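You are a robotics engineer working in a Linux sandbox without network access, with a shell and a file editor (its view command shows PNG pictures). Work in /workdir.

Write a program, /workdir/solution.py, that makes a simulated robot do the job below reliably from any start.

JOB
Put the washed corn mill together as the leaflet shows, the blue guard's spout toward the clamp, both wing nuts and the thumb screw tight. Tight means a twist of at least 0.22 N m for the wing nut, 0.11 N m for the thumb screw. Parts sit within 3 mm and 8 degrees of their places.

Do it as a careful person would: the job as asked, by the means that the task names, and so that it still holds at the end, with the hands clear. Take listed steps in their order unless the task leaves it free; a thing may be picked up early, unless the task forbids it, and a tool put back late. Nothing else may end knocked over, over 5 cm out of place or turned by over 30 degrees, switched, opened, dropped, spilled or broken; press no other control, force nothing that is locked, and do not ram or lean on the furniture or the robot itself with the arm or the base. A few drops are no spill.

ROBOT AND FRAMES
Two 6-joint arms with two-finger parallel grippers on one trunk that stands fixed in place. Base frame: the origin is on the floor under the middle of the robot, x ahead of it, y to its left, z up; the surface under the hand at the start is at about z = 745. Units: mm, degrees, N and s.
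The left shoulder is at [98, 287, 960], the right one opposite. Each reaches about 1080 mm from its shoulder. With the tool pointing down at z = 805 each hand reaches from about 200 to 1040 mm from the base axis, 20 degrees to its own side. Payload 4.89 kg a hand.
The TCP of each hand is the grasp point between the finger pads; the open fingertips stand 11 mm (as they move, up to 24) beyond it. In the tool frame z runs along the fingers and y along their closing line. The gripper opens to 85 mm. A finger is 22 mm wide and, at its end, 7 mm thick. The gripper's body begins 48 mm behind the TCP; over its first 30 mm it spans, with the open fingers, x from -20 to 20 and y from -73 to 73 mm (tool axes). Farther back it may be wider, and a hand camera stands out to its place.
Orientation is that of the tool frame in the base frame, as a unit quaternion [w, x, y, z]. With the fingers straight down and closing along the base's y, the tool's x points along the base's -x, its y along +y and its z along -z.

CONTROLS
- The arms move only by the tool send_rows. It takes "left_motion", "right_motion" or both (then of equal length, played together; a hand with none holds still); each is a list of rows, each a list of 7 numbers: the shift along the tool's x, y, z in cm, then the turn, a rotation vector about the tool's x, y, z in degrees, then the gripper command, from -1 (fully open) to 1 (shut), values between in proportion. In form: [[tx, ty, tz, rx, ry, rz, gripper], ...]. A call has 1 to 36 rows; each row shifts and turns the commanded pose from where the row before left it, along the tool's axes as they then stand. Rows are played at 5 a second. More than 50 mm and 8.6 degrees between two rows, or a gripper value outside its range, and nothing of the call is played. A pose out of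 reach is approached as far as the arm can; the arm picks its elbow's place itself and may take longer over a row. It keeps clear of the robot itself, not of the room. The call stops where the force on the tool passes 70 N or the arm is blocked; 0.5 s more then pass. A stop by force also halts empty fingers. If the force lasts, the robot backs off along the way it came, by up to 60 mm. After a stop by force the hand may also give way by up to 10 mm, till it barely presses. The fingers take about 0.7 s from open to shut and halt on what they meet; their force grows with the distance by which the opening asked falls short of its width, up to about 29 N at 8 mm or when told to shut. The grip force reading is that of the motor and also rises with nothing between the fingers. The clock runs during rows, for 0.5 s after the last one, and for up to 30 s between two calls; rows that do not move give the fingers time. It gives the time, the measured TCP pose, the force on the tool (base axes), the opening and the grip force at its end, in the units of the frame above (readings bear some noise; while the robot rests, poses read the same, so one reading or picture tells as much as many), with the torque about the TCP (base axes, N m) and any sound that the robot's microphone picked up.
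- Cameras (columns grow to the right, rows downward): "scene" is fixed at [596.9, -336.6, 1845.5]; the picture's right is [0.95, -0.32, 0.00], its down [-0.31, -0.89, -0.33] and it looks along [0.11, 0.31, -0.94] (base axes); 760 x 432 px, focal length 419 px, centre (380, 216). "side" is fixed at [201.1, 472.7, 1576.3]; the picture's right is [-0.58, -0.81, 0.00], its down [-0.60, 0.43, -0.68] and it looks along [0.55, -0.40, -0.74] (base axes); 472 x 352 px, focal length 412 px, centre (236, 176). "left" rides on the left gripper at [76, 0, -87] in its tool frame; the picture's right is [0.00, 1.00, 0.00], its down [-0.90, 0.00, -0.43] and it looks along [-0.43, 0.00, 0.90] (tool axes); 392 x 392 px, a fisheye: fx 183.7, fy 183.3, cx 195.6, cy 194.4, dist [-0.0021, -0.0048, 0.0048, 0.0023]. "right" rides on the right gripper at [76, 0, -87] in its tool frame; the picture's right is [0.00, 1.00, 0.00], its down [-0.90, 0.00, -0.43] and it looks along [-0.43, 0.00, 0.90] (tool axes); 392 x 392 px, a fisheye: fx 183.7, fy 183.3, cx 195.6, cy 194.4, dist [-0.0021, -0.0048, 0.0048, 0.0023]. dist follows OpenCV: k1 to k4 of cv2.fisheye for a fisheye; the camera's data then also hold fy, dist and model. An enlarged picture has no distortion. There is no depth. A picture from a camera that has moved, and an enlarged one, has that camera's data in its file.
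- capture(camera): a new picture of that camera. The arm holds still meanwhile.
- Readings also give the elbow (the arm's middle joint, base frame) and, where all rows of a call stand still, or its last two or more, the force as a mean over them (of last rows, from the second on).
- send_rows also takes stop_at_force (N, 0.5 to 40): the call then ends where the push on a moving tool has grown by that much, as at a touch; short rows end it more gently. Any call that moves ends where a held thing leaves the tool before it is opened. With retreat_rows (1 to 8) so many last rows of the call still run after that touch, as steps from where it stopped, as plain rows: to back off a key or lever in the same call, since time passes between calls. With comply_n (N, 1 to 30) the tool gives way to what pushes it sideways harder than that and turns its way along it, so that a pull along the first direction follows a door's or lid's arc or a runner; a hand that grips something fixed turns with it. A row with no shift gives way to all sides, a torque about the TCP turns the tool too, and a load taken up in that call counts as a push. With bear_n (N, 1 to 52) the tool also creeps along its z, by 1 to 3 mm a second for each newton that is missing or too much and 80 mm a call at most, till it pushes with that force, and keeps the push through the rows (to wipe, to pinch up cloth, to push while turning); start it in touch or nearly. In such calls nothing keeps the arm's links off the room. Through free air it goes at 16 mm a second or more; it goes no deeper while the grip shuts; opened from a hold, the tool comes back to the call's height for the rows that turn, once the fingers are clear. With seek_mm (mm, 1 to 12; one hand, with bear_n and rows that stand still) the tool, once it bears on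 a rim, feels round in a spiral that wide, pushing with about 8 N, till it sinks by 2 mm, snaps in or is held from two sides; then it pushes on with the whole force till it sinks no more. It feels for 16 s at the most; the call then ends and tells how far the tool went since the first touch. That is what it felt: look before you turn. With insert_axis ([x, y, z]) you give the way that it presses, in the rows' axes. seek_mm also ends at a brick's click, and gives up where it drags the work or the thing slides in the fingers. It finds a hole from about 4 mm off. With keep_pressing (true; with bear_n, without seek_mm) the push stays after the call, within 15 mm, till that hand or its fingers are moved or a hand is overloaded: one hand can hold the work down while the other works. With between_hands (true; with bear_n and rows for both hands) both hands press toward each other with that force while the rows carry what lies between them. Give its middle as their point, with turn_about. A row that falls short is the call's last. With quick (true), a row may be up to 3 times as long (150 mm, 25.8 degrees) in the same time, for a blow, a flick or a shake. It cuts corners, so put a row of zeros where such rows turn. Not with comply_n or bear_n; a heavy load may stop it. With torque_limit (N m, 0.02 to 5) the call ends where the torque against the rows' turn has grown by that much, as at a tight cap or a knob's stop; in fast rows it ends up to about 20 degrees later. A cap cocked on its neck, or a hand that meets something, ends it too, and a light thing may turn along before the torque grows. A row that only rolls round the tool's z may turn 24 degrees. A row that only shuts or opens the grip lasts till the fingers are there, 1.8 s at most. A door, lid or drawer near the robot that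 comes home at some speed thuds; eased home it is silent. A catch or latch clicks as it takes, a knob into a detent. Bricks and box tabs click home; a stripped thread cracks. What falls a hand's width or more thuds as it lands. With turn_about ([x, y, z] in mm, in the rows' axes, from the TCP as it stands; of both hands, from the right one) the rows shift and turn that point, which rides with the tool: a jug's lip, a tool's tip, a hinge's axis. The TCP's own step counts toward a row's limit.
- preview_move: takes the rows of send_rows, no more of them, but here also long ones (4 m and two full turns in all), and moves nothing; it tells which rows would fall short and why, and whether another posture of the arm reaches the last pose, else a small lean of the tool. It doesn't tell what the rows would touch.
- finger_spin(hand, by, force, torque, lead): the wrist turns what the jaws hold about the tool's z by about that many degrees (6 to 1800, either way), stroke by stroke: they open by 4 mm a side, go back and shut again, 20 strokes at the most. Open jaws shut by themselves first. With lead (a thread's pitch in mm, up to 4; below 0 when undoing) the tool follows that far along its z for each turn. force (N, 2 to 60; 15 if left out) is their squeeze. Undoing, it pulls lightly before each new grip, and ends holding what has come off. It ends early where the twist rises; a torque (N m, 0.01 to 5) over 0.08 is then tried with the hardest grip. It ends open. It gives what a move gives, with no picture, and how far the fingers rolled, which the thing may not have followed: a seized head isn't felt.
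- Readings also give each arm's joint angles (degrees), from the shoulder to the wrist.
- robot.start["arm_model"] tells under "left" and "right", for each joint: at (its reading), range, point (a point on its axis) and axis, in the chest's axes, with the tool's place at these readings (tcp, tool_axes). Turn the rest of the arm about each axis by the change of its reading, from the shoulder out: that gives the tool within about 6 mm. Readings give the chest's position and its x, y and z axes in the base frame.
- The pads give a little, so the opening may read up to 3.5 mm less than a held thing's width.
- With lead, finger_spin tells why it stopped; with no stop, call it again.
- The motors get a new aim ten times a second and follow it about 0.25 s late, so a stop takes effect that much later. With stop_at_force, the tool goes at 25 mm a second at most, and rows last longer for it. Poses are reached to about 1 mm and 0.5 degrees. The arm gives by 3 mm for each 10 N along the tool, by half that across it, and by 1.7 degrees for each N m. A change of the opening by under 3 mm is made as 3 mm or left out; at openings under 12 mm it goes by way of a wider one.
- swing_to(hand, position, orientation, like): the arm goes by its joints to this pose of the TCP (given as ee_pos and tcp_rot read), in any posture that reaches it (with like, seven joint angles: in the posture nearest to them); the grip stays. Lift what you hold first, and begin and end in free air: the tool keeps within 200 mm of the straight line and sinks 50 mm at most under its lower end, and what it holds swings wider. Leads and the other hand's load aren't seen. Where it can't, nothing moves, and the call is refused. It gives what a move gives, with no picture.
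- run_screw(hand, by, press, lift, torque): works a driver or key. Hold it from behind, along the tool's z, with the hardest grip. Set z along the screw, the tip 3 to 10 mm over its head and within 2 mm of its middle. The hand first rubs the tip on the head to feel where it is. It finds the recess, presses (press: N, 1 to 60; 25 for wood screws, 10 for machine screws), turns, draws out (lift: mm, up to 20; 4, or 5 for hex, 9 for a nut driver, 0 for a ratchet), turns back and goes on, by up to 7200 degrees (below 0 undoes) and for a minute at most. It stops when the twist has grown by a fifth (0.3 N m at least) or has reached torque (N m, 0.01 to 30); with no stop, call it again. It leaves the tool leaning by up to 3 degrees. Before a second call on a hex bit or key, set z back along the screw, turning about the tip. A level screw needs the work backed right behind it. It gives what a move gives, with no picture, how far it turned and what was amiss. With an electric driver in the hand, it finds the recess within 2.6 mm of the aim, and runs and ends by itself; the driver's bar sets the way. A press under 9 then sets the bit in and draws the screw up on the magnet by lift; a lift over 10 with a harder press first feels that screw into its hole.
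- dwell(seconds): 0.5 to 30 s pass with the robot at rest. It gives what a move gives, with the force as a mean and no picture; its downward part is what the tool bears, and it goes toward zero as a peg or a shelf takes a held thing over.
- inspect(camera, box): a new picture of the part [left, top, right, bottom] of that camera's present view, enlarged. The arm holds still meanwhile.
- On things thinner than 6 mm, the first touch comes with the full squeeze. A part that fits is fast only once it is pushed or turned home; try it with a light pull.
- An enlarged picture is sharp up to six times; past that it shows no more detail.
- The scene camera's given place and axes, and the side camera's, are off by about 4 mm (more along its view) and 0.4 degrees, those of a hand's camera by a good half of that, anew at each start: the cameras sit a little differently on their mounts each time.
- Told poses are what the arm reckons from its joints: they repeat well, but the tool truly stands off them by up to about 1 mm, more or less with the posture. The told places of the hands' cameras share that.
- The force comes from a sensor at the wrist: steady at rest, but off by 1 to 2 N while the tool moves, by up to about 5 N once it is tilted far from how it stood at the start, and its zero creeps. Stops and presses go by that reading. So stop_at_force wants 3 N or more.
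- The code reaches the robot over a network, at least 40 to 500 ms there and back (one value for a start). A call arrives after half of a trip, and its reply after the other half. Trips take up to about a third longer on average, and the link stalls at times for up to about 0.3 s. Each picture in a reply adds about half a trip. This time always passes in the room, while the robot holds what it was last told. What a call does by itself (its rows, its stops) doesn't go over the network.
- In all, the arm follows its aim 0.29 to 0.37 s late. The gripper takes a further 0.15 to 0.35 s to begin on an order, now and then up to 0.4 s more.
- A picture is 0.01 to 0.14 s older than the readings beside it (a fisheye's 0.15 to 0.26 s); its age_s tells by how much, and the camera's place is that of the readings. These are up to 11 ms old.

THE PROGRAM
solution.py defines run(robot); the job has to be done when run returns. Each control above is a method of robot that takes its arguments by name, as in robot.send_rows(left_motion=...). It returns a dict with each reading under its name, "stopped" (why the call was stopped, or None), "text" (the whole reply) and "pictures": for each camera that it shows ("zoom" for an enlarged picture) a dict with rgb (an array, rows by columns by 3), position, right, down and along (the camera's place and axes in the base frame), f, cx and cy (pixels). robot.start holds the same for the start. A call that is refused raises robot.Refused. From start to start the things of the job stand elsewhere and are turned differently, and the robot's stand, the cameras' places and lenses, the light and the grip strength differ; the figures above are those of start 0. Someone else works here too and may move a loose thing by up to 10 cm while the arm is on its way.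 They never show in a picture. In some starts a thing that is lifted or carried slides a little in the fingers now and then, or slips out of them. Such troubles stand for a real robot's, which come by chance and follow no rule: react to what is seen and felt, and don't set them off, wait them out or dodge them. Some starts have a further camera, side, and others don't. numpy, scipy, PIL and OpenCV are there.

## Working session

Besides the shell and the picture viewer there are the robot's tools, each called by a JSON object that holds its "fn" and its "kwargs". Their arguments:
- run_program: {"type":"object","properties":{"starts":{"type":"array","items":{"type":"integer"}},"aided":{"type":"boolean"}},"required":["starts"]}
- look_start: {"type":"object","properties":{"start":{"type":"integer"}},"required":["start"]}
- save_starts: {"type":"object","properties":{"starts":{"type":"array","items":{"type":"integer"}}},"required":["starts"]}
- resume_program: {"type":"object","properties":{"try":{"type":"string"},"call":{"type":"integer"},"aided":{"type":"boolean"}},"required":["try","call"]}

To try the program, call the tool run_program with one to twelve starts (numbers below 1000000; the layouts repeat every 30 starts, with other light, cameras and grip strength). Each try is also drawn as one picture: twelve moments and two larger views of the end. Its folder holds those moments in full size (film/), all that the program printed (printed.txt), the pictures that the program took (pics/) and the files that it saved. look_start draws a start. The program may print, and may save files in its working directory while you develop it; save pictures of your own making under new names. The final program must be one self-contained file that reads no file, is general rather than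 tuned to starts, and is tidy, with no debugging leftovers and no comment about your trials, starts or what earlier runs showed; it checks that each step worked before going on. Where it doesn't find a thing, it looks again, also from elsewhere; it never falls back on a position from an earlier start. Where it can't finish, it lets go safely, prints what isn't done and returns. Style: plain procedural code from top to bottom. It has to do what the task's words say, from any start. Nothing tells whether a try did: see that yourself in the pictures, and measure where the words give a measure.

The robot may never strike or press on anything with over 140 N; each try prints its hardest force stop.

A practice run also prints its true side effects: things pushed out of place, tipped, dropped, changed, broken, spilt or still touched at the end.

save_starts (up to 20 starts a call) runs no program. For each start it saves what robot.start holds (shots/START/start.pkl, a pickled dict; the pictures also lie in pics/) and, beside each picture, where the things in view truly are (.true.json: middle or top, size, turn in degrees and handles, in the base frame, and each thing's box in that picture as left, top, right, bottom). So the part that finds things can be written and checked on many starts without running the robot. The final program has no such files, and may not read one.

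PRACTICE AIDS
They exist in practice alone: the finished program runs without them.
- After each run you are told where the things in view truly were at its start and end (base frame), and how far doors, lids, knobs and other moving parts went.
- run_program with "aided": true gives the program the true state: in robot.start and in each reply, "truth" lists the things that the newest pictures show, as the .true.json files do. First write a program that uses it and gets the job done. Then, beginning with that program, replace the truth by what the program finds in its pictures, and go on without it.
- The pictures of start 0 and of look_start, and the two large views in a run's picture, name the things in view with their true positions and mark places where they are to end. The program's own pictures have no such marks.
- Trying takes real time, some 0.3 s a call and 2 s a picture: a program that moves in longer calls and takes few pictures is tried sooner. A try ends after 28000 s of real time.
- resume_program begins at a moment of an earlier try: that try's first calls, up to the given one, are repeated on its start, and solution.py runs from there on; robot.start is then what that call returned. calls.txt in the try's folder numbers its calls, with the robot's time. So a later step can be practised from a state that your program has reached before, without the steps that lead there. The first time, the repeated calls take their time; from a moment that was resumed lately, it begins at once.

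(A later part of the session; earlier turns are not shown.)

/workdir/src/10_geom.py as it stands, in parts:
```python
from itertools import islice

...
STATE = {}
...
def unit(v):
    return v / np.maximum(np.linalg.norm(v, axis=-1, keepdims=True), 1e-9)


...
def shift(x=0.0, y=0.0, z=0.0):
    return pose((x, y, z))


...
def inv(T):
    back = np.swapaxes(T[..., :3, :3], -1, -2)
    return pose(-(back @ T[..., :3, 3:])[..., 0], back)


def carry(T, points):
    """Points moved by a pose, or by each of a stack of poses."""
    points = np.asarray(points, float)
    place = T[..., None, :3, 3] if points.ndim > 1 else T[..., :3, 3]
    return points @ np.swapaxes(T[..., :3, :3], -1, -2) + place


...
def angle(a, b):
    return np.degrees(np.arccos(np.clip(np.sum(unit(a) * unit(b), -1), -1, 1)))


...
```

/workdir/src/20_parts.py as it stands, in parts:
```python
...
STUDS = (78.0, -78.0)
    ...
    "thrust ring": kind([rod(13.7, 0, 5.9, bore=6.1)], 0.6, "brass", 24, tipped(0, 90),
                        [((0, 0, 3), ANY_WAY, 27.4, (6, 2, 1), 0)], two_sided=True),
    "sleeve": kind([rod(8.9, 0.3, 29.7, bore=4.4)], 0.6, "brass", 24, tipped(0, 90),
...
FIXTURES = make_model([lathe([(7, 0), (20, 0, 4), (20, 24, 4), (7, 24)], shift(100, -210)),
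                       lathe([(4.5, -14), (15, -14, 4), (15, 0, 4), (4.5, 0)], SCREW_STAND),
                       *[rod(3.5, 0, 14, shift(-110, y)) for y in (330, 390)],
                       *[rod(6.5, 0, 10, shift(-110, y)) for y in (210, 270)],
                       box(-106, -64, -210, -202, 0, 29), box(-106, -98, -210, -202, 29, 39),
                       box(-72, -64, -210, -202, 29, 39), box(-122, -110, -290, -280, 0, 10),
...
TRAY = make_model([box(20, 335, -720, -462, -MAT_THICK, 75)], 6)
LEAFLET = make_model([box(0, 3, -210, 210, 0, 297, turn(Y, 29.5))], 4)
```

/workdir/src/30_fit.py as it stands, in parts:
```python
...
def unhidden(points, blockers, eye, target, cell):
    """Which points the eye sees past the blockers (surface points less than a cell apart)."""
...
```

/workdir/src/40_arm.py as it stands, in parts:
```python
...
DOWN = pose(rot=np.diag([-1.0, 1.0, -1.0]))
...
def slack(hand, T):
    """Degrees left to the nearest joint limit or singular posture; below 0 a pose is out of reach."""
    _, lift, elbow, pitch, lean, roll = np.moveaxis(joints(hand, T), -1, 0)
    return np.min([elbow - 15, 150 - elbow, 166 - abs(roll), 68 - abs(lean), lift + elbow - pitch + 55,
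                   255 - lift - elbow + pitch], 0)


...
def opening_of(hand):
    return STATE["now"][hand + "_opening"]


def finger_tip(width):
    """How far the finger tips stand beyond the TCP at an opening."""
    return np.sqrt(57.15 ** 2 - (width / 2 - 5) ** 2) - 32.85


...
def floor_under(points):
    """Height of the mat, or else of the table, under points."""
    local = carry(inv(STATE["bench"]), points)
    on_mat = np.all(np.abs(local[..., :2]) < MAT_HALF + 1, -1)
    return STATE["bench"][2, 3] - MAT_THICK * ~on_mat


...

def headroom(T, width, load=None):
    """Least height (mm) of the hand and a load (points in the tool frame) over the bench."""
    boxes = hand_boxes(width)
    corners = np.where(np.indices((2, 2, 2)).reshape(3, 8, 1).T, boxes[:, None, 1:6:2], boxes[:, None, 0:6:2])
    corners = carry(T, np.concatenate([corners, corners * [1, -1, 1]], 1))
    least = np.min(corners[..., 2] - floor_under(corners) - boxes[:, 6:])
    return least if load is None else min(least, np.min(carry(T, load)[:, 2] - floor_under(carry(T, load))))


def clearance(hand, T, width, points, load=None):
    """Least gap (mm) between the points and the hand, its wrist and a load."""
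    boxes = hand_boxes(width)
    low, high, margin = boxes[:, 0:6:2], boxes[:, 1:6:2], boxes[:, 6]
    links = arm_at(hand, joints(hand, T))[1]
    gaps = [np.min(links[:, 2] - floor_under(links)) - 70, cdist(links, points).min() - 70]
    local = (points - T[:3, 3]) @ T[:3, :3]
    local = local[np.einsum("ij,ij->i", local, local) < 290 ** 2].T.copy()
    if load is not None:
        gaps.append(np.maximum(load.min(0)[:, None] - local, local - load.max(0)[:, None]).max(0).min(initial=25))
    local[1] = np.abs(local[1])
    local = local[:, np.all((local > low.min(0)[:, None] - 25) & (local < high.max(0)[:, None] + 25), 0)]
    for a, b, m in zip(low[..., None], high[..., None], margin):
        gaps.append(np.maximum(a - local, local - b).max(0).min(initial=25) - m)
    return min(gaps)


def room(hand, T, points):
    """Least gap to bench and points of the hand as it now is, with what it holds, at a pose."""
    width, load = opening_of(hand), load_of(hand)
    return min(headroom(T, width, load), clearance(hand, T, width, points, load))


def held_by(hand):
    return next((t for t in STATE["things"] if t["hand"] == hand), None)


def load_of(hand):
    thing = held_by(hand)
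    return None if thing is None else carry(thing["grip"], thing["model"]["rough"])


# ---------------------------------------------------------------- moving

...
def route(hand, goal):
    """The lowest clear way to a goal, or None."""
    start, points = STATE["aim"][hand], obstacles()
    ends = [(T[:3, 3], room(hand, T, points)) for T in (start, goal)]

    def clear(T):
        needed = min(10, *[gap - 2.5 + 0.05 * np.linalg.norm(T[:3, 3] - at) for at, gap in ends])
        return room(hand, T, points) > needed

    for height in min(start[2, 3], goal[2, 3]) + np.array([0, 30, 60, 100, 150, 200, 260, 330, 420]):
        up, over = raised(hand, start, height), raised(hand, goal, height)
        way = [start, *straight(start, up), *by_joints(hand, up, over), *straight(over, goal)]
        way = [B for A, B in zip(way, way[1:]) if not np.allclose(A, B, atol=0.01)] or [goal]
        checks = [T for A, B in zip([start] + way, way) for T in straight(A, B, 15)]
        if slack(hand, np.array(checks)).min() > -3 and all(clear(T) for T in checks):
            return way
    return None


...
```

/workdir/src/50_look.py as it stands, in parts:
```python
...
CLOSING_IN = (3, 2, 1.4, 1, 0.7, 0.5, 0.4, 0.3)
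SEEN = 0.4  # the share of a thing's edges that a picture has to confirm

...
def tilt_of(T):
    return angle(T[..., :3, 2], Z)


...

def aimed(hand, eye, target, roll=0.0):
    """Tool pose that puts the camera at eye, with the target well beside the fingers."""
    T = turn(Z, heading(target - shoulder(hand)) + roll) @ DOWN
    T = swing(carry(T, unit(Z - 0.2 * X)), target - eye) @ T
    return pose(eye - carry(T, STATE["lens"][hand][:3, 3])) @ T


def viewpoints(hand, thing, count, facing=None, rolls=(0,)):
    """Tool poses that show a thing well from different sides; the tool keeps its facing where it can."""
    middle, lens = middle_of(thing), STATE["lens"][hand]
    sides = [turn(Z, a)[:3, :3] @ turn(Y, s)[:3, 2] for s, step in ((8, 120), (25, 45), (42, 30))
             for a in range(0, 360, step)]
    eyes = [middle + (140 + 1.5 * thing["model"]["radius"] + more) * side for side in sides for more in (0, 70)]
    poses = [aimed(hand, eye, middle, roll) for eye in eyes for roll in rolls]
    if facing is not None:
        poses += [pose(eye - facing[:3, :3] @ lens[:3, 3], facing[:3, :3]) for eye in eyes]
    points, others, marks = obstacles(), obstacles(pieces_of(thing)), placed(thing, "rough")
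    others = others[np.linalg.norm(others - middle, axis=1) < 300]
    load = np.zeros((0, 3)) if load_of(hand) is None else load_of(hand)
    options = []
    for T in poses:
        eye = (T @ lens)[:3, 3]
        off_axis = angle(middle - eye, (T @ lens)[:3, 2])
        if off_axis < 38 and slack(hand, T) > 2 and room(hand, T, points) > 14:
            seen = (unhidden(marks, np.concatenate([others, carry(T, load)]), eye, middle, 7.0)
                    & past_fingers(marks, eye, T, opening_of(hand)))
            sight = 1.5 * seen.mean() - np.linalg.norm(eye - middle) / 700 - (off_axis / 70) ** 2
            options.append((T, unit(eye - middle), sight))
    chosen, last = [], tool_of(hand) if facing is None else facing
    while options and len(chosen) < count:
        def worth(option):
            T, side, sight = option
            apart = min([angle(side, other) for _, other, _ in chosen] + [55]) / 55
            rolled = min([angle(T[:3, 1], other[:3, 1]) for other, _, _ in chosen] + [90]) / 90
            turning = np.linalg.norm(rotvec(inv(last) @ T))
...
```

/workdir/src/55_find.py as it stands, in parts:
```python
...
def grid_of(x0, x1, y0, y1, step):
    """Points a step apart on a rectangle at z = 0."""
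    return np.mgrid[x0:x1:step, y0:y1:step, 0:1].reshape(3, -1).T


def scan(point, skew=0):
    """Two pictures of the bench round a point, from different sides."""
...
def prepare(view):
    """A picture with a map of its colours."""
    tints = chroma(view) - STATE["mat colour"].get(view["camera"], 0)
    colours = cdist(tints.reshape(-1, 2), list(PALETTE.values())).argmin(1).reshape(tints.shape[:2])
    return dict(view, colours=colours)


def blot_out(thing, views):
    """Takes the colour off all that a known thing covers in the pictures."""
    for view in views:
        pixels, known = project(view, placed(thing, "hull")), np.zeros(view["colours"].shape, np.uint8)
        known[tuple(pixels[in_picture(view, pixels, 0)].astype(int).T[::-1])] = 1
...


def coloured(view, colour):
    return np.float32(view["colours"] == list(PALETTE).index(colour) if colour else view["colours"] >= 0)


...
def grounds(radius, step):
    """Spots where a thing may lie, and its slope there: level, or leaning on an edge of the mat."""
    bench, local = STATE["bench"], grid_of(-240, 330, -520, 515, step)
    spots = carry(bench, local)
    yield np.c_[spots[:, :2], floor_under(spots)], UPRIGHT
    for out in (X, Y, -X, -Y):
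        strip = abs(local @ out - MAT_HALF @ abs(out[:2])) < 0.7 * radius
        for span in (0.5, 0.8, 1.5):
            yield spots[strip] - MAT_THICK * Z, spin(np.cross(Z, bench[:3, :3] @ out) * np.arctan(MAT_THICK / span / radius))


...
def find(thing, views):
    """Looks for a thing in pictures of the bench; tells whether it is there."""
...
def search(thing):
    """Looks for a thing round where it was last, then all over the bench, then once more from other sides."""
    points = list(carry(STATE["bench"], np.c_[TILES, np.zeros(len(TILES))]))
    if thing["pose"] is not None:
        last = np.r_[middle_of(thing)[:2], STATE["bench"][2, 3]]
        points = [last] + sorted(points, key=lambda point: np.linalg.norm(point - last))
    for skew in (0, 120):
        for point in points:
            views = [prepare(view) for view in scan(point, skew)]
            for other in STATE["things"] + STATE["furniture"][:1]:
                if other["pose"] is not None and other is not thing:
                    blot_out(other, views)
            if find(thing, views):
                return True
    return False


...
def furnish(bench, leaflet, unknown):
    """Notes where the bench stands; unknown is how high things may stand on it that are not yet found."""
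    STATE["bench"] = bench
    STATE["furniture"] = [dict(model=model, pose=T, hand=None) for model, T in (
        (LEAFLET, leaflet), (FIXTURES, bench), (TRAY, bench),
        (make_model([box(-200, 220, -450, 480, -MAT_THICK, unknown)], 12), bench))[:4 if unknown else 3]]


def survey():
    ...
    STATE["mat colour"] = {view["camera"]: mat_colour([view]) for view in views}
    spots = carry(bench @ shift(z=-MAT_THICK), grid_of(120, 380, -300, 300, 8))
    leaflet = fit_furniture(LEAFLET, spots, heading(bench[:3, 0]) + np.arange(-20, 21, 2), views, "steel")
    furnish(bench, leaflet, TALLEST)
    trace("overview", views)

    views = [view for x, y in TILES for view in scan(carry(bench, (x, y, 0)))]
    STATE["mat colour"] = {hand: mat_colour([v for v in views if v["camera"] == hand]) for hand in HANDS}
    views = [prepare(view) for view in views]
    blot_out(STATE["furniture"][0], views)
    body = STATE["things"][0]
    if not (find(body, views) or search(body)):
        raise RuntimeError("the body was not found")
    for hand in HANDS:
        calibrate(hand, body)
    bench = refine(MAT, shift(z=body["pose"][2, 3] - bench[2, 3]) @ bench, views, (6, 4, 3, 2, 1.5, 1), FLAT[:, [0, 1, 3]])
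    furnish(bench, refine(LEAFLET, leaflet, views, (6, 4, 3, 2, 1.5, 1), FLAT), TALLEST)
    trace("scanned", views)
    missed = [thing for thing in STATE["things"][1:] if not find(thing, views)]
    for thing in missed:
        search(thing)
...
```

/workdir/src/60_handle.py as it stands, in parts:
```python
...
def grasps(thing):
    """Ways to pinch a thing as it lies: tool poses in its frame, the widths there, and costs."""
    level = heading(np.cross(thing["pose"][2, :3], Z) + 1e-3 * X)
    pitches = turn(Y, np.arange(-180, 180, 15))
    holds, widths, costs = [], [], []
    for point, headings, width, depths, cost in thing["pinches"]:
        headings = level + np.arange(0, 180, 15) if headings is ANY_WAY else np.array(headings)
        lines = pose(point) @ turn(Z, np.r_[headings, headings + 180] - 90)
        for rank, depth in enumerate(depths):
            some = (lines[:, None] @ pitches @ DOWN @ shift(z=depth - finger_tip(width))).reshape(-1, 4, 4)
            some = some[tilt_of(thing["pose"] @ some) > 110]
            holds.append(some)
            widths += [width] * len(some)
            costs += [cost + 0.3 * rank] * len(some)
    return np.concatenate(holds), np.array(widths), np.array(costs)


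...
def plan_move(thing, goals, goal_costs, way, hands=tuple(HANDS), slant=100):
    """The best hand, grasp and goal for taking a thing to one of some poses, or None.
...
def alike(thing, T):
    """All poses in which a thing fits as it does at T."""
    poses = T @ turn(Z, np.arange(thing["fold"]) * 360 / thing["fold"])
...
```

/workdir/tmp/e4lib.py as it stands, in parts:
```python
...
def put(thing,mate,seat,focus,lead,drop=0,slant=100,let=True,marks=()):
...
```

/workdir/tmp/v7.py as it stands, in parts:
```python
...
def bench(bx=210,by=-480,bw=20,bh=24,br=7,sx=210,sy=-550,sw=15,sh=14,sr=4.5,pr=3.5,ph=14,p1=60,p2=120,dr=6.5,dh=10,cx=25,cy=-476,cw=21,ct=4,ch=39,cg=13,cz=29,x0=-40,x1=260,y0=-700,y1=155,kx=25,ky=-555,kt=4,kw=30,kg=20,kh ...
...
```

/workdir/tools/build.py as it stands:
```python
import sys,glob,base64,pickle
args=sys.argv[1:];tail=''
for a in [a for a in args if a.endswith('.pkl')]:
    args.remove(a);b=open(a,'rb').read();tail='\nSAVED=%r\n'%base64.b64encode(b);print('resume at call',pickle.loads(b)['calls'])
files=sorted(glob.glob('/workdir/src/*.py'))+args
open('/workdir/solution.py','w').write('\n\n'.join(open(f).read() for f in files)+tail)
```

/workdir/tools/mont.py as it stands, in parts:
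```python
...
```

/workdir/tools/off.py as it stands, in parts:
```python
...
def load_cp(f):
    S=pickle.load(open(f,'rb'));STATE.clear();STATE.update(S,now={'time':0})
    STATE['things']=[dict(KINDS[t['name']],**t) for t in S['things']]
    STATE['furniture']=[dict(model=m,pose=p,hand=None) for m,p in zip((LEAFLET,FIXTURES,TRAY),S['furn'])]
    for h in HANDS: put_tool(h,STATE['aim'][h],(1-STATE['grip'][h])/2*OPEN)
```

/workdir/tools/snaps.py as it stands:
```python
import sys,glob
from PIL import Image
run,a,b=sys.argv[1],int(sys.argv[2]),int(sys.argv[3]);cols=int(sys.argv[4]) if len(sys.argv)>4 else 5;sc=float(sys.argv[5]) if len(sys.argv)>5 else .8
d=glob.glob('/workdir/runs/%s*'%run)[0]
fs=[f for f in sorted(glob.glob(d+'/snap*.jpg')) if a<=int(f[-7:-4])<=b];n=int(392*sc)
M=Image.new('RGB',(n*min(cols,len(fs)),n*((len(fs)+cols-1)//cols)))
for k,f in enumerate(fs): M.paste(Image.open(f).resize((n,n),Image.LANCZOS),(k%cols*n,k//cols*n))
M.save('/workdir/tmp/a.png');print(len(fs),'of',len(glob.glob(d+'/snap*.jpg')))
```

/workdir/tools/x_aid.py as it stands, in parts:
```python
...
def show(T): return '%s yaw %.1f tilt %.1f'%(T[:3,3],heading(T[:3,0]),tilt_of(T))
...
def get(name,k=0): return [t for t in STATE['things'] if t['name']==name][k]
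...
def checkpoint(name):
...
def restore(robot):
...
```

```bash
cd /workdir && python3 - <<'E'
def sub(f,*pairs):
    s=open(f).read()
    for a,b in pairs:
        assert s.count(a)==1,(f,a,s.count(a))
        s=s.replace(a,b)
    open(f,'w').write(s)
sub('src/40_arm.py',
('''def headroom(T, width, load=None):
    """Least height (mm) of the hand and a load (points in the tool frame) over the bench."""''','''def headroom(T, width):
    """Least height (mm) of the hand over the bench."""'''),
('''    least = np.min(corners[..., 2] - floor_under(corners) - boxes[:, 6:])
    return least if load is None else min(least, np.min(carry(T, load)[:, 2] - floor_under(carry(T, load))))
''','''    return np.min(corners[..., 2] - floor_under(corners) - boxes[:, 6:])
'''),
('''def clearance(hand, T, width, points, load=None):
    """Least gap (mm) between the points and the hand, its wrist and a load."""''','''def clearance(hand, T, width, points):
    """Least gap (mm), up to 20, between the points and the hand or its wrist."""'''),
('''    if load is not None:
        gaps.append(np.maximum(load.min(0)[:, None] - local, local - load.max(0)[:, None]).max(0).min(initial=25))
''',''),
('''    width, load = opening_of(hand), load_of(hand)
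    return min(headroom(T, width, load), clearance(hand, T, width, points, load))
''','''    gap, thing = min(headroom(T, opening_of(hand)), clearance(hand, T, opening_of(hand), points)), held_by(hand)
    if thing is None:
        return gap
    load = carry(T @ thing["grip"], thing["model"]["rough"])
    near = points[np.all((points > load.min(0) - 25) & (points < load.max(0) + 25), 1)]
    return min(gap, np.min(load[:, 2] - floor_under(load)), cdist(load, near).min(initial=25) - 3)
'''),
('''def load_of(hand):
    thing = held_by(hand)
    return None if thing is None else carry(thing["grip"], thing["model"]["rough"])


''',''),
('''    def clear(T):
        needed = min(10, *[gap - 2.5 + 0.05 * np.linalg.norm(T[:3, 3] - at) for at, gap in ends])
        return room(hand, T, points) > needed

    for height in min(start[2, 3], goal[2, 3]) + np.array([0, 30, 60, 100, 150, 200, 260, 330, 420]):
        up, over''','''    def clear(T, margin):
        needed = min(margin, *[gap - 2.5 + 0.05 * np.linalg.norm(T[:3, 3] - at) for at, gap in ends])
        return room(hand, T, points) > needed

    for margin, rise in product((10, 3), (0, 30, 60, 100, 150, 200, 260, 330, 420)):
        height = min(start[2, 3], goal[2, 3]) + rise
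        up, over'''),
('all(clear(T) for T in checks)','all(clear(T, margin) for T in checks)'))
sub('src/10_geom.py',('import islice','import islice, product'))
sub('src/50_look.py',
('''    load = np.zeros((0, 3)) if load_of(hand) is None else load_of(hand)
''',''),
('unhidden(marks, np.concatenate([others, carry(T, load)]), eye, middle, 7.0)','unhidden(marks, others, eye, middle, 7.0)'),
('SEEN = 0.4 ','SEEN = 0.3 '))
sub('src/60_handle.py',
('''        for rank, depth in enumerate(depths):
            some = (lines[:, None] @ pitches @ DOWN @ shift(z=depth - finger_tip(width))).reshape(-1, 4, 4)
            some = some[tilt_of(thing["pose"] @ some) > 110]
''','''        for (rank, depth), slide in product(enumerate(depths), (0, 7, -7)):
            some = (lines[:, None] @ pitches @ DOWN @ shift(-slide, 0, depth - finger_tip(width))).reshape(-1, 4, 4)
            tools = thing["pose"] @ some
            some = some[(tilt_of(tools) > 110) & (slide * tools[:, 2, 0] <= -abs(slide) / 5)]
'''),
('costs += [cost + 0.3 * rank] * len(some)','costs += [cost + 0.3 * rank + abs(slide) / 7] * len(some)'),
('''    """Ways to pinch a thing as it lies: tool poses in its frame, the widths there, and costs."""''',
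'''    """Ways to pinch a thing as it lies: tool poses in its frame, the widths there, and costs.

    Slanting fingers may be slid along so that they pinch with their lower corners."""'''))
sub('src/20_parts.py',('27.4, (6, 2, 1), 0)','27.4, (6, 2, 1, 0), 0)'))
sub('src/55_find.py',
('''    bench, local = STATE["bench"], grid_of(-240, 330, -520, 515, step)
''','''    bench, local = STATE["bench"], grid_of(-240, 330, -520, 515, step)
    local = local[np.any(local[:, :2] * [1, -1] < TRAY["skin"][:, :2].min(0) * [1, 0] + [0, 475], 1)]
'''))
E
cat > tmp/d1.py <<'E'
exec(open('/workdir/tools/off.py').read())
import time
load_cp('runs/020_start9/cp_thrust.pkl')
a=get('auger');goal=a['pose']@shift(z=110)
for n in ('thrust ring','spring','cup'):
  t=get(n);t0=time.time()
  p=plan_move(t,alike(t,goal),0,37*Z);print(n,p and (p['hand'],show(t['pose']@p['hold']),show(p['goal']@p['hold']),inv(p['hold'])[:3,3],p['cost']),time.time()-t0)
  for f in (None,t['pose']@p['hold']):
    for T in viewpoints(p['hand'],t,2,f): print('   ',show(T),slack(p['hand'],T),route(p['hand'],T) is None)
print(show(STATE['bench']))
E
./py tmp/d1.py; ./py tools/mont.py tmp/a.png 4 0.7 runs/020_start9/pics/27[68]_zoom.png runs/020_start9/pics/274_zoom.png runs/020_start9/pics/28[0-8]_zoom.png
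```

```text
thrust ring ('right', '[1017.53 -358.4   780.61] yaw 175.2 tilt 165.0', '[801.29 -13.92 892.73] yaw -164.0 tilt 165.0', array([ 7.78,  0.  , 25.53]), np.float64(4.527247563607469)) 0.8314328193664551
    [1018.54 -356.49  840.69] yaw -176.1 tilt 149.3 34.60986730418233 False
    [1004.3  -367.88  812.37] yaw 175.2 tilt 165.0 19.994033964377174 False
spring ('right', '[ 963.19 -391.78  779.4 ] yaw 172.6 tilt 180.0', '[800.42 -14.17 894.04] yaw -164.0 tilt 180.0', array([-0.  , -0.  , 27.98]), np.float64(1.395914214196198)) 0.07876372337341309
    [ 990.82 -391.66  835.07] yaw -178.3 tilt 166.3 23.499332272930943 False
    [ 975.78 -367.9   835.29] yaw -177.7 tilt 147.4 39.07796456815464 False
    [ 971.58 -403.16  814.61] yaw 172.6 tilt 180.0 2.383466310915484 False
    [ 946.8  -350.3   788.83] yaw 172.6 tilt 180.0 18.40298303042929 False
cup ('right', '[1061.03 -337.33  782.11] yaw 175.8 tilt 150.0', '[795.76 -15.5  893.94] yaw -164.0 tilt 150.0', array([ 9.75,  0.  , 26.57]), np.float64(5.103696239193675)) 0.49039578437805176
    [1067.72 -334.93  844.52] yaw -175.1 tilt 149.3 12.578855975029402 False
    [1066.89 -347.31  843.23] yaw 175.8 tilt 150.0 12.053914608319527 False
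[918.57 -28.53 753.91] yaw 0.9 tilt 0.0Traceback (most recent call last):
  File "/workdir/tools/mont.py", line 15, in <module>
    mont(sys.argv[4:],sys.argv[1],int(sys.argv[2]),float(sys.argv[3]))
    ~~~~^^^^^^^^^^^^^^^^^^^^^^^^^^^^^^^^^^^^^^^^^^^^^^^^^^^^^^^^^^^^^^
  File "/workdir/tools/mont.py", line 4, in mont
    ims=[Image.open(f).convert('RGB') for f in files]
         ~~~~~~~~~~^^^
    fp = builtins.open(filename, "rb")
FileNotFoundError: [Errno 2] No such file or directory: 'runs/020_start9/pics/274_zoom.png'
```

View /workdir/tmp/a.png

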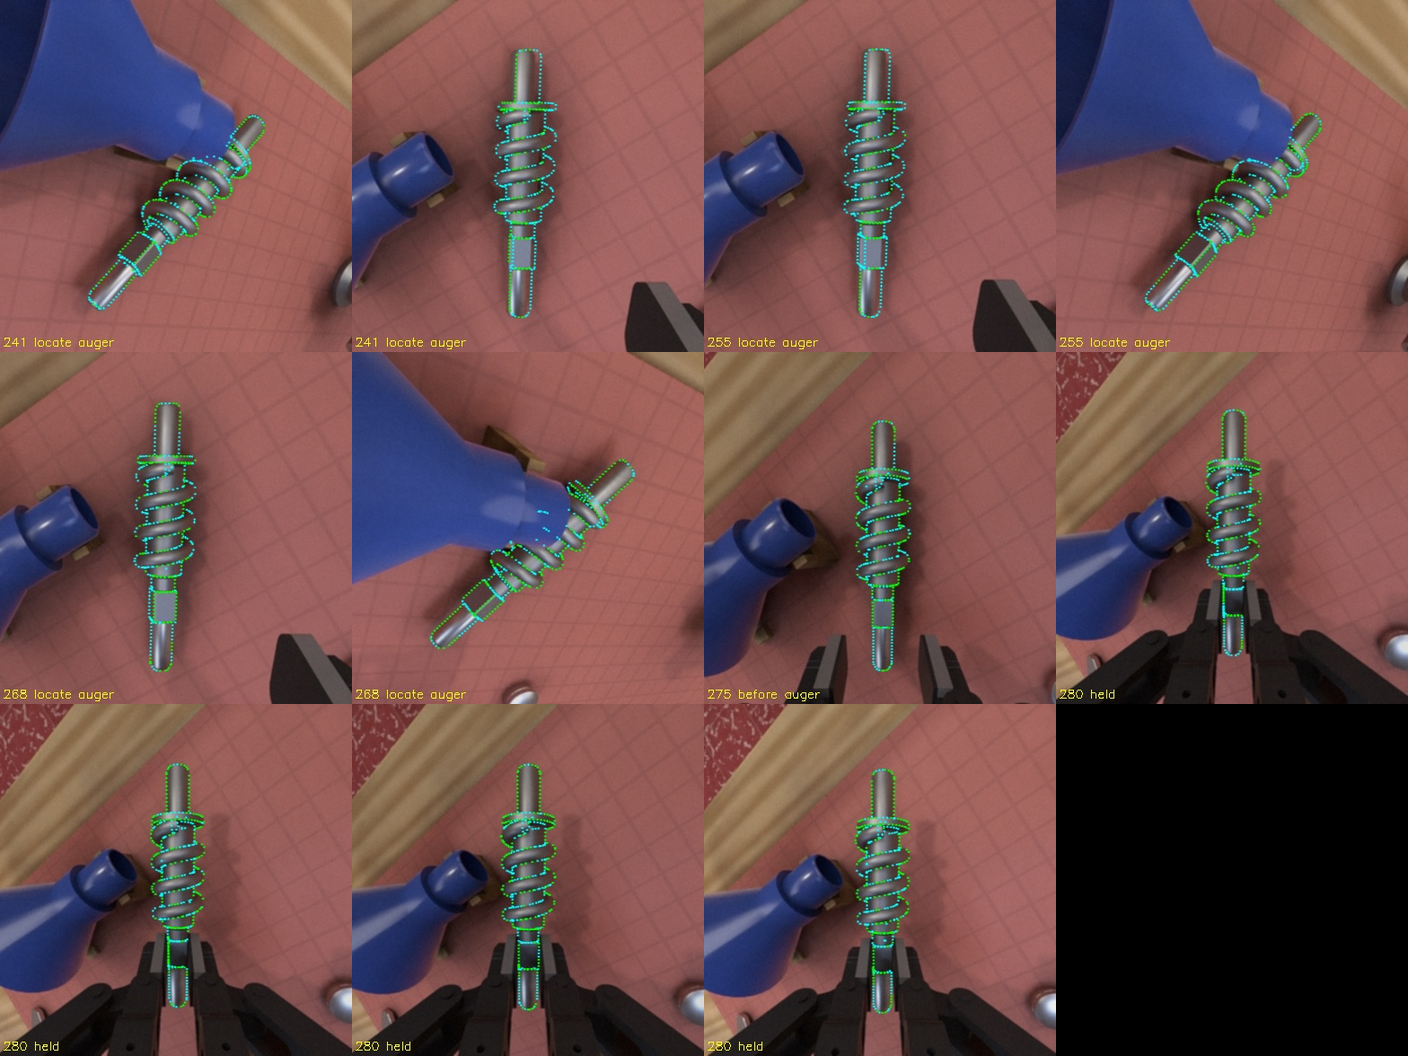

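```bash
cd /workdir && cat > tools/sub.py <<'E'
def sub(f,*pairs):
    s=open(f).read()
    for a,b in pairs:
        assert s.count(a)==1,(f,a,s.count(a))
        s=s.replace(a,b)
    open(f,'w').write(s)
E
PYTHONPATH=tools python3 - <<'E'
from sub import sub
sub('src/50_look.py',
('def aimed(hand, eye, target, roll=0.0):','def aimed(hand, eye, target, roll=0.0, aside=-0.2):'),
('unit(Z - 0.2 * X)','unit(Z + aside * X)'),
('((8, 120), (25, 45), (42, 30))','((8, 120), (25, 45), (42, 30), (56, 30))'),
('for eye in eyes for roll in rolls]','for eye in eyes for roll in rolls for aside in (-0.2, 0.2)]'),
('aimed(hand, eye, middle, roll)','aimed(hand, eye, middle, roll, aside)'),
('- (off_axis / 70) ** 2','- (off_axis / 70) ** 2 - (angle(eye - middle, Z) / 100) ** 3'))
E
./py tmp/d1.py | cut -c1-100; ./py tools/mont.py tmp/a.png 4 0.7 $(ls runs/020_start9/pics/*zoom.png | tail -11 | head -4)
```

```text
thrust ring ('right', '[1017.53 -358.4   780.61] yaw 175.2 tilt 165.0', '[801.29 -13.92 892.73] yaw 
    [1013.37 -356.38  899.91] yaw -176.4 tilt 166.3 4.166011120083301 False
    [1011.12 -323.05  832.75] yaw -171.9 tilt 133.5 32.33945961898467 False
    [1004.3  -367.88  812.37] yaw 175.2 tilt 165.0 19.994033964377174 False
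    [1076.68 -388.23  867.02] yaw 175.3 tilt 145.9 5.096328957641727 False
spring ('right', '[ 963.19 -391.78  779.4 ] yaw 172.6 tilt 180.0', '[800.42 -14.17 894.04] yaw -164.
    [ 990.82 -391.66  835.07] yaw -178.3 tilt 166.3 23.499332272930943 False
    [ 960.18 -292.32  857.13] yaw -179.6 tilt 129.6 15.267268856419168 False
    [ 971.58 -403.16  814.61] yaw 172.6 tilt 180.0 2.383466310915484 False
    [ 960.18 -292.32  857.13] yaw -179.6 tilt 129.6 15.267268856419168 False
cup ('right', '[1061.03 -337.33  782.11] yaw 175.8 tilt 150.0', '[795.76 -15.5  893.94] yaw -164.0 t
    [1067.72 -334.93  844.52] yaw -175.1 tilt 149.3 12.578855975029402 False
    [1059.3  -368.96  838.26] yaw -179.7 tilt 134.3 25.04416342296654 False
    [1066.89 -347.31  843.23] yaw 175.8 tilt 150.0 12.053914608319527 False
    [1059.03 -280.55  813.61] yaw 175.8 tilt 150.0 12.22870803903701 False
[918.57 -28.53 753.91] yaw 0.9 tilt 0.0
```

View /workdir/tmp/a.png

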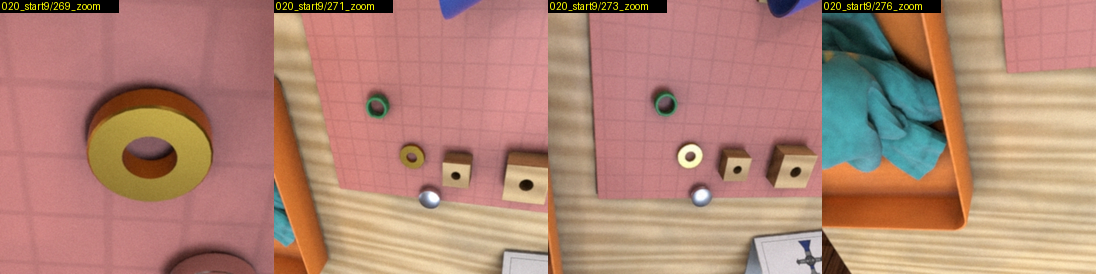

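```bash
cd /workdir && PYTHONPATH=tools python3 - <<'E'
from sub import sub
sub('src/55_find.py',
('''    local = local[np.any(local[:, :2] * [1, -1] < TRAY["skin"][:, :2].min(0) * [1, 0] + [0, 475], 1)]
''',''),
('''            views = [prepare(view) for view in scan(point, skew)]
            for other in STATE["things"] + STATE["furniture"][:1]:
                if other["pose"] is not None and other is not thing:
                    blot_out(other, views)
            if find(thing, views):
''','''            if find(thing, without_known(scan(point, skew), thing)):
'''),
('''def coloured(view, colour):''','''def without_known(views, sought):
    """Pictures with maps of the colours of all that is not accounted for."""
    views = [prepare(view) for view in views]
    for thing in STATE["things"] + STATE["furniture"][:2]:
        if thing["pose"] is not None and thing is not sought:
            blot_out(thing, views)
    return views


def coloured(view, colour):'''),
('''    views = [prepare(view) for view in views]
    blot_out(STATE["furniture"][0], views)
    body = STATE["things"][0]
''','''    body = STATE["things"][0]
    views = without_known(views, body)
'''),
('(LEAFLET, leaflet), (FIXTURES, bench), (TRAY, bench),','(LEAFLET, leaflet), (TRAY, bench), (FIXTURES, bench),'))
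E
sed -i 's/zip((LEAFLET,FIXTURES,TRAY)/zip((LEAFLET,TRAY,FIXTURES)/' tools/x_aid.py tools/off.py
cat > tmp/e5.py <<'E'
def run(robot):
    restore(robot)
    a=get('auger');b=get('body')
    put(get('thrust ring'),a,shift(z=110),((0,0,122),20),25)
    checkpoint('spring')
    put(get('spring'),a,shift(z=116),((0,0,125),18),19)
    checkpoint('cup')
    put(get('cup'),a,shift(z=130),((0,0,130),15),5)
    checkpoint('sleeves')
    for k,y in enumerate(STUDS): put(get('sleeve',k),b,shift(0,y,85),((0,y,130),22),60,20)
    checkpoint('yoke')
    put(get('yoke'),b,shift(z=115),((0,0,130),90),30)
    checkpoint('washers')
    for k,y in enumerate(STUDS): put(get('washer',k),b,shift(0,y,124.5),((0,y,134),18),20,6)
    checkpoint('nuts')
E
./py tools/build.py tools/x_aid.py tmp/e4lib.py tmp/e5.py runs/020_start9/cp_thrust.pkl; cat tmp/f2.log
```

```text
resume at call 229
```

{"fn": "resume_program", "kwargs": {"try": "020_start9", "call": 229, "aided": true}}

```text
start 9: the program crashed; ended at 768 s after 192 calls; force stops 0; side effects: none; picture: runs/021_start9/film.png
truly, at the start (base frame, mm): mill body middle [836.0, -21.0, 826.0], turned -1.0 degrees; auger middle [827.0, -159.0, 769.0], turned 107.0 degrees; ring burr middle [902.0, 385.0, 758.0], turned -49.0 degrees; hub burr middle [884.0, 271.0, 763.0], turned -89.0 degrees; meal guard middle [896.0, 177.0, 765.0], turned -179.0 degrees; thrust ring middle [1017.0, -357.0, 757.0], turned 140.0 degrees; mill spring middle [963.0, -390.0, 761.0], turned -28.0 degrees; thrust cup middle [1067.0, -337.0, 760.0], turned 158.0 degrees; mill yoke middle [1048.0, 377.0, 779.0], turned -13.0 degrees; spacer sleeve middle [828.0, 398.0, 769.0], turned -30.0 degrees; fibre washer middle [804.0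, 240.0, 766.0], turned -89.0 degrees; spacer sleeve middle [831.0, 340.0, 769.0], turned 156.0 degrees; fibre washer middle [805.0, 180.0, 766.0], turned -89.0 degrees; mill hopper middle [837.0, -269.0, 796.0], turned 91.0 degrees; wing nut middle [961.0, 348.0, 764.0], turned -89.0 degrees; wing nut middle [940.0, 244.0, 764.0], turned 76.0 degrees
truly, at the end (base frame, mm): mill body middle [843.0, -36.0, 826.0], turned 151.0 degrees; auger middle [801.0, -13.0, 824.0], turned 151.0 degrees; ring burr middle [801.0, -12.0, 843.0], turned -90.0 degrees; hub burr middle [801.0, -13.0, 857.0], turned -116.0 degrees; meal guard middle [810.0, -17.0, 850.0], turned 150.0 degrees; thrust ring middle [801.0, -12.0, 870.0], turned 141.0 degrees; mill spring middle [800.0, -13.0, 880.0], turned -5.0 degrees; thrust cup middle [800.0, -13.0, 893.0], turned 170.0 degrees; mill yoke middle [1048.0, 377.0, 779.0], turned -13.0 degrees; spacer sleeve middle [840.0, 56.0, 854.0], turned -68.0 degrees; fibre washer middle [804.0, 240.0, 766.0], turned -89.0 degrees; spacer sleeve middle [763.0, -81.0, 854.0], turned 133.0 degrees; fibre washer middle [805.0, 180.0, 766.0], turned -89.0 degrees; mill hopper middle [837.0, -269.0, 796.0], turned 91.0 degrees; wing nut middle [961.0, 348.0, 764.0], turned -89.0 degrees; wing nut middle [940.0, 244.0, 764.0], turned 76.0 degrees
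3 ] 145 0.82
 706.5 target  body [802.21 -14.01 754.38] yaw 150.9 tilt 0.0 moved [ 0.8  -1.18  0.  ] [0. 0. 0.] share 0.74 1
 706.5 held    sleeve steady [-0.14  0.09  0.  ] [-0.06  0.05 -6.8 ] 133 0.78 | slid [-0.87  0.09  0.93] [-0.01  1.84  0.  ] 142 0.87
   714.1 rel [-0.21 -0.04 19.34] yaw 0.1 tilt 0.1 [839.3, 54.5, 892.1] F [-0.4, -0.6, 0.2] M [0.09, -0.05, 0.02] open 18.0 | 
 721.8 check   sleeve [839.25  54.88 837.81] yaw -58.2 tilt 0.0 moved [-0.89  0.74 -1.58] [0.  0.  0.9] share 0.84 2
  RESULT rel [-1.09 -0.39 -1.58] yaw 0.9 tilt 0.0 in body [ -0.13 -77.58  83.42] yaw 150.9 tilt 0.0
CHECKPOINT yoke call 388 t 723.7
===== yoke 723.7
 731.9 locate  yoke [1047.86  375.76  753.78] yaw 166.6 tilt 0.0 moved [-0.2   0.13 -0.26] [0.  0.  0.1] share 0.70 2
 731.9 plan    yoke None
 736.8 locate  yoke [1047.86  375.77  754.07] yaw 166.6 tilt 0.0 moved [-0.    0.01  0.29] [0. 0. 0.] share 0.69 2
 736.8 plan    yoke None
 742.1 locate  yoke [1048.01  375.45  753.4 ] yaw 166.7 tilt 0.0 moved [ 0.15 -0.32 -0.67] [0.  0.  0.1] share 0.70 2
 742.1 plan    yoke None
 747.1 locate  yoke [1048.43  375.7   753.52] yaw 166.7 tilt 0.0 moved [0.42 0.25 0.12] [0. 0. 0.] share 0.71 2
 747.1 plan    yoke None
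 752.2 locate  yoke [1047.89  375.58  754.24] yaw 166.6 tilt 0.0 moved [-0.54 -0.12  0.72] [ 0.   0.  -0.1] share 0.70 2
 752.2 plan    yoke None
 757.2 locate  yoke [1047.68  375.88  754.04] yaw 166.7 tilt 0.0 moved [-0.2   0.29 -0.2 ] [0. 0. 0.] share 0.70 2
 757.2 plan    yoke None
 762.3 locate  yoke [1047.81  375.73  754.03] yaw 166.6 tilt 0.0 moved [ 0.13 -0.15 -0.01] [0. 0. 0.] share 0.69 2
 762.3 plan    yoke None
 767.2 locate  yoke [1047.97  375.82  754.1 ] yaw 166.7 tilt 0.0 moved [0.16 0.09 0.08] [0.  0.  0.1] share 0.71 2
 767.2 plan    yoke None
Traceback (most recent call last):
  File "solution.py", line 1618, in run
    put(get('yoke'),b,shift(z=115),((0,0,130),90),30)
    ~~~^^^^^^^^^^^^^^^^^^^^^^^^^^^^^^^^^^^^^^^^^^^^^^
  File "solution.py", line 1588, in put
    p=bring(thing,mate,seat,focus,lead,drop,slant)
  File "solution.py", line 1461, in bring
    plan = fetch(thing, onward)
  File "solution.py", line 1376, in fetch
    raise RuntimeError(f"no hold was found on the {thing['name']}")
RuntimeError: no hold was found on the yoke
```

```bash
cd /workdir && grep -v "option\|CHECK" runs/021_start9/printed.txt | cut -c1-190 | head -62; ./py tools/snaps.py 021_start9 1 42 8 0.45; cat tmp/f2.log
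```

```text
===== thrust ring 462.9
 477.1 locate  thrust ring [1016.24 -357.86  754.91] yaw 32.3 tilt 0.0 moved [-0.39  0.47  0.98] [0.  0.  7.1] share 0.85 2
 477.1 plan    thrust ring right pick [1010.12 -358.11  780.74] yaw -177.7 tilt 165.0 place [794.54 -15.85 891.88] yaw -164.0 tilt 165.0 wide 34 49 cost 3.7
 482.9 before  thrust ring [1016.29 -357.82  754.91] yaw 32.3 tilt 0.0 moved [0.05 0.04 0.  ] [0. 0. 0.] share 0.88 1
   488.4 shut off [-0.04 -0.29 -0.67] want 27.4 [1010.2, -358.5, 785.0] F [-2.1, -0.3, 5.7] M [0.02, -0.1, 0.01] open 0.0 | 
 498.1 locate  thrust ring [1019.76 -357.92  754.96] yaw 30.2 tilt 0.0 moved [ 3.53 -0.05  0.05] [ 0.   0.  -2.1] share 0.86 2
 498.1 plan    thrust ring right pick [1013.65 -357.94  780.79] yaw -179.8 tilt 165.0 place [794.54 -15.85 891.88] yaw -164.0 tilt 165.0 wide 34 49 cost 3.7
 502.9 before  thrust ring [1019.61 -357.57  754.96] yaw 30.2 tilt 0.0 moved [-0.15  0.34  0.  ] [0. 0. 0.] share 0.87 1
   508.2 shut off [ 0.09 -0.16 -0.24] want 27.4 [1013.8, -358.3, 784.0] F [-0.5, -0.6, 5.6] M [0.02, -0.17, 0.02] open 0.0 | 
 517.9 locate  thrust ring [1011.69 -362.91  761.94] yaw 91.1 tilt 50.8 moved [-6.05 -3.92  5.89] [-3.2 52.2 45.7] share 0.04 2
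 529.0 locate  thrust ring [1028.16 -375.93  754.38] yaw 15.7 tilt 0.0 moved [0.08 0.22 0.25] [ 0.   0.  -3.6] share 0.80 2
 529.0 plan    thrust ring right pick [1022.04 -376.    780.21] yaw -179.3 tilt 165.0 place [794.54 -15.85 891.88] yaw -164.0 tilt 165.0 wide 49 49 cost 3.3
 533.5 before  thrust ring [1028.63 -375.92  754.38] yaw 15.7 tilt 0.0 moved [0.47 0.01 0.  ] [0. 0. 0.] share 0.88 1
   539.3 shut off [ 0.55 -0.29 -0.45] want 27.4 [1021.5, -376.3, 780.0] F [-0.9, 0.4, 0.2] M [-0.06, -0.17, 0.0] open 26.0 | 
 540.5 held    thrust ring steady [-0.87  0.08 -0.  ] [-0.25  0.01 -2.11] 141 0.88 | slid [-0.85  0.08  0.  ] [-0.73  0.41 -3.53] 142 0.88
 544.8 target  auger [802.42 -11.68 756.05] yaw 151.0 tilt 0.0 moved [2.01 2.49 0.  ] [0. 0. 0.] share 0.63 1
 544.8 held    thrust ring steady [ 0.03 -0.05  0.  ] [0.04 0.04 0.71] 143 0.90 | slid [ 0.12 -0.05 -0.1 ] [-0.38  0.49 -0.83] 142 0.89
   551.0 rel [-0.09  0.3   1.18] yaw -0.0 tilt 0.3 [795.5, -15.4, 893.1] F [-1.3, 0.4, 5.3] M [-0.09, -0.03, -0.03] open 26.0 | 
 558.5 check   thrust ring [801.05 -12.61 868.81] yaw 60.2 tilt 0.0 moved [-1.38 -0.93  2.75] [ 0.   0.  14.2] share 0.71 2
  RESULT rel [-1.63  0.34  2.75] yaw 14.2 tilt 0.0 in body [  0.43  -0.02 114.42] yaw -90.7 tilt 0.0
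===== spring 560.2
 568.7 locate  spring [ 963.83 -391.39  754.5 ] yaw 13.5 tilt 8.0 moved [0.06 1.14 3.02] [-6.5 -4.7  5.6] share 0.57 2
 568.7 plan    spring right pick [ 961.41 -388.33  782.21] yaw 173.8 tilt 172.0 place [800.42 -14.17 900.04] yaw -153.7 tilt 180.0 wide 44 44 cost 1.7
 573.8 before  spring [ 963.97 -391.41  754.5 ] yaw 13.5 tilt 8.0 moved [ 0.13 -0.02  0.  ] [0. 0. 0.] share 0.61 1
   579.5 shut off [ 0.18 -0.29  0.02] want 22.0 [961.0, -388.6, 783.1] F [-0.5, -0.5, 1.8] M [0.11, -0.14, 0.02] open 20.8 | 
 580.7 held    spring steady [-0.95  0.15  0.  ] [ -3.69   0.18 -58.75] 162 0.57 | slid [-2.83  0.25  3.83] [ -3.79   7.98 -18.57] 190 0.69
 584.9 target  auger [802.5  -11.96 756.05] yaw 151.0 tilt 0.0 moved [2.08 2.21 0.  ] [0. 0. 0.] share 0.64 1
 584.9 held    spring steady [ 0.19 -0.06 -0.  ] [-1.07 -0.12 -5.1 ] 196 0.71 | slid [ 0.25 -0.1  -0.16] [ -2.28  -0.69 -11.58] 197 0.71
   590.5 rel [-0.12 -0.24 -1.22] yaw 0.1 tilt 0.2 [796.1, -13.1, 901.9] F [-0.9, -0.5, 0.2] M [0.07, -0.13, -0.01] open 20.8 | 
 598.4 check   spring [800.13 -12.92 873.14] yaw 45.9 tilt 0.0 moved [-2.37 -0.96  1.08] [  0.    0.  -15.1] share 0.63 2
  RESULT rel [-1.99  1.61  1.08] yaw -15.1 tilt 0.0 in body [  1.08   0.69 118.75] yaw -105.0 tilt 0.0
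===== cup 600.1
 607.3 locate  cup [1066.13 -336.96  754.37] yaw 19.6 tilt 0.0 moved [0.28 0.72 0.14] [ 0.   0.  -6.2] share 0.78 2
 607.3 plan    cup right pick [1062.06 -337.29  780.95] yaw -175.4 tilt 150.0 place [796.48 -15.3  912.64] yaw -164.0 tilt 150.0 wide 47 47 cost 4.9
 611.4 before  cup [1066.88 -336.99  754.37] yaw 19.6 tilt 0.0 moved [ 0.74 -0.03  0.  ] [0. 0. 0.] share 0.85 1
   616.7 shut off [ 0.32 -0.29 -0.01] want 25.0 [1061.7, -337.0, 780.9] F [-1.9, 0.8, 0.2] M [-0.07, -0.24, -0.05] open 24.5 | 
 617.8 held    cup steady [ 0.08 -0.03 -0.  ] [-2.32 -0.04 -5.01] 71 0.67 | slid [-2.13  0.01  3.09] [ 1.26 -1.06  1.  ] 93 0.82
 621.9 target  auger [802.59 -12.25 756.05] yaw 151.0 tilt 0.0 moved [2.17 1.92 0.  ] [0. 0. 0.] share 0.64 1
 621.9 held    cup steady [ 0.16 -0.06 -0.  ] [-0.42 -0.02 -0.57] 90 0.80 | slid [ 0.14 -0.03  0.02] [ 0.29 -0.16  0.86] 91 0.80
   626.0 rel [ 0.25  0.1  -0.39] yaw -0.2 tilt 0.3 [795.8, -14.3, 913.9] F [-1.2, 0.8, 3.5] M [-0.08, -0.24, -0.07] open 24.5 | 
 633.2 check   cup [799.85 -12.67 887.04] yaw 30.3 tilt 0.0 moved [-2.74 -0.42  0.99] [ 0.   0.  -0.7] share 0.81 2
  RESULT rel [-2.57  1.05  0.99] yaw -0.7 tilt 0.0 in body [  1.45   0.61 132.66] yaw -120.6 tilt 0.0
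===== sleeve 634.9
 648.9 locate  sleeve [830.73 338.73 753.86] yaw -1.2 tilt 0.0 moved [-0.08  0.42  0.89] [0.  0.  0.3] share 0.85 2
 648.9 plan    sleeve left pick [830.73 338.73 787.02] yaw 178.8 tilt 180.0 place [763.49 -81.   892.54] yaw 150.9 tilt 180.0 wide 40 40 cost 0.8
 653.8 before  sleeve [830.25 338.55 753.86] yaw -1.2 tilt 0.0 moved [-0.49 -0.18  0.  ] [0. 0. 0.] share 0.88 1
   659.0 shut off [ 0.32 -0.53  0.12] want 18.0 [830.4, 338.2, 786.9] F [-0.1, -0.8, 0.7] M [0.12, -0.03, 0.01] open 16.5 | 
 660.1 held    sleeve steady [ 0.05 -0.06 -0.  ] [0.08 0.01 3.3 ] 84 0.75 | slid [-1.32 -0.06  1.89] [0.   1.52 4.89] 92 0.83
 665.3 target  body [800.26 -13.51 754.38] yaw 150.9 tilt 0.0 moved [-1.15 -0.67  0.  ] [0. 0. 0.] share 0.76 1
 665.3 held    sleeve steady [-0.02 -0.05 -0.  ] [0.13 0.05 1.1 ] 79 0.70 | slid [-1.35 -0.02  1.83] [-0.03  1.57  0.1 ] 91 0.79
   672.8 rel [-0.06 -0.21 18.78] yaw -0.2 tilt 0.1 [761.9, -81.6, 891.2] F [-0.6, -0.6, 0.1] M [0.1, -0.13, 0.01] open 16.5 | 
 681.1 check   sleeve [762.08 -82.05 838.  ] yaw -27.6 tilt 0.0 moved [-0.25 -0.38 -1.39] [0.  0.  1.5] share 0.83 2
  RESULT rel [-0.04 -0.46 -1.39] yaw 1.5 tilt 0.0 in body [ 0.72 79.6  83.61] yaw -178.5 tilt 0.0
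===== sleeve 681.1
 691.8 locate  sleeve [827.58 396.51 753.23] yaw -33.0 tilt 0.0 moved [-0.4   0.04  0.38] [ 0.  0. -1.] share 0.77 2
 691.8 plan    sleeve left pick [827.58 396.51 786.38] yaw -168.0 tilt 180.0 place [839.34  55.32 892.54] yaw 165.9 tilt 180.0 wide 40 40 cost 0.8
 695.7 before  sleeve [827.72 396.59 753.23] yaw -33.0 tilt 0.0 moved [0.13 0.08 0.  ] [0. 0. 0.] share 0.88 1
   701.0 shut off [-0.17 -0.25 -0.22] want 18.0 [827.8, 396.2, 786.5] F [-0.5, 0.7, 0.3] M [-0.1, -0.06, 0.02] open 18.0 | 
 702.2 held    sleeve steady [-0.8   0.07 -0.  ] [ 0.23 -0.04 -8.  ] 144 0.83 | slid [-0.74  0.07 -0.11] [ 0.27  0.28 -8.3 ] 145 0.82
 706.5 target  body [802.21 -14.01 754.38] yaw 150.9 tilt 0.0 moved [ 0.8  -1.18  0.  ] [0. 0. 0.] share 0.74 1
 706.5 held    sleeve steady [-0.14  0.09  0.  ] [-0.06  0.05 -6.8 ] 133 0.78 | slid [-0.87  0.09  0.93] [-0.01  1.84  0.  ] 142 0.87
   714.1 rel [-0.21 -0.04 19.34] yaw 0.1 tilt 0.1 [839.3, 54.5, 892.1] F [-0.4, -0.6, 0.2] M [0.09, -0.05, 0.02] open 18.0 | 
42 of 64
4 139s body 2/0 | hoppe 1/90 | yoke 2/0 | auger 1/89 | guard 1/0 | hub b 1/0 | ring  2/0 | thumb 99/104 | wing  2/0 | wing  1/0 | cup 2/0 | thrus 99/61 | sleev 2/0 | sleev 2/91 | sprin 1/6 | washe 2/0 | washe 2/0
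      bod 99:20 hop 106:0 yok 110:35 aug 78:0 gua 114:0 hub 141:0 rin 125:0 thu 109:0 win 105:0 win 100:50 cup 130:0 thr 0:117 sle 128:0 sle 120:57 spr 105:38 was 136:107 was 120:107
5 133s body 1/0 | hoppe 1/91 | yoke 1/0 | auger 1/0 | guard 2/0 | hub b 1/0 | ring  1/0 | thumb 99/103 | wing  1/4 | wing  0/0 | cup 1/0 | thrus 0/0 | sleev 0/91 | sleev 2/0 | sprin 1/4 | washe 1/7 | washe 0/11
      bod 117:0 hop 132:0 yok 96:36 aug 113:35 gua 116:0 hub 136:0 rin 126:0 thu 116:0 win 97:50 win 75:50 cup 151:0 thr 167:98 sle 140:0 sle 123:0 spr 132:0 was 113:0 was 107:0
10 133s body 2/0 | hoppe 2/91 | yoke 2/5 | auger 2/90 | guard 2/0 | hub b 2/0 | ring  2/0 | thumb 99/103 | wing  2/0 | wing  2/0 | cup 2/0 | thrus 1/0 | sleev 2/88 | sleev 2/88 | sprin 1/9 | washe 2/0 | washe 3/6
      bod 126:0 hop 122:0 yok 129:42 aug 81:34 gua 139:0 hub 152:0 rin 127:0 thu 125:73 win 98:51 win 86:56 cup 129:0 thr 178:140 sle 145:67 sle 143:67 spr 114:64 was 130:0 was 120:43
12 170s body 0/0 | hoppe 1/91 | yoke 1/0 | auger 1/91 | guard 1/0 | hub b 1/0 | ring  1/19 | thumb 99/104 | wing  0/0 | wing  0/0 | cup 1/2 | thrus 1/0 | sleev 1/0 | sleev 0/0 | sprin 1/5 | washe 0/0 | washe 2/0
      bod 101:33 hop 115:0 yok 116:0 aug 74:0 gua 133:0 hub 146:0 rin 109:0 thu 116:0 win 98:0 win 94:57 cup 125:0 thr 154:0 sle 145:0 sle 136:0 spr 89:89 was 136:0 was 118:0
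16 120s body 1/0 | hoppe 1/91 | yoke 1/0 | auger 0/90 | guard 1/0 | hub b 1/0 | ring  1/0 | thumb 99/106 | wing  1/9 | wing  1/0 | cup 1/0 | thrus 1/0 | sleev 1/0 | sleev 1/0 | sprin 2/0 | washe 1/6 | washe 1/0
      bod 117:0 hop 131:0 yok 118:0 aug 77:0 gua 138:0 hub 151:0 rin 127:0 thu 111:0 win 108:0 win 100:0 cup 141:0 thr 164:79 sle 151:55 sle 147:70 spr 130:0 was 144:0 was 139:0
```

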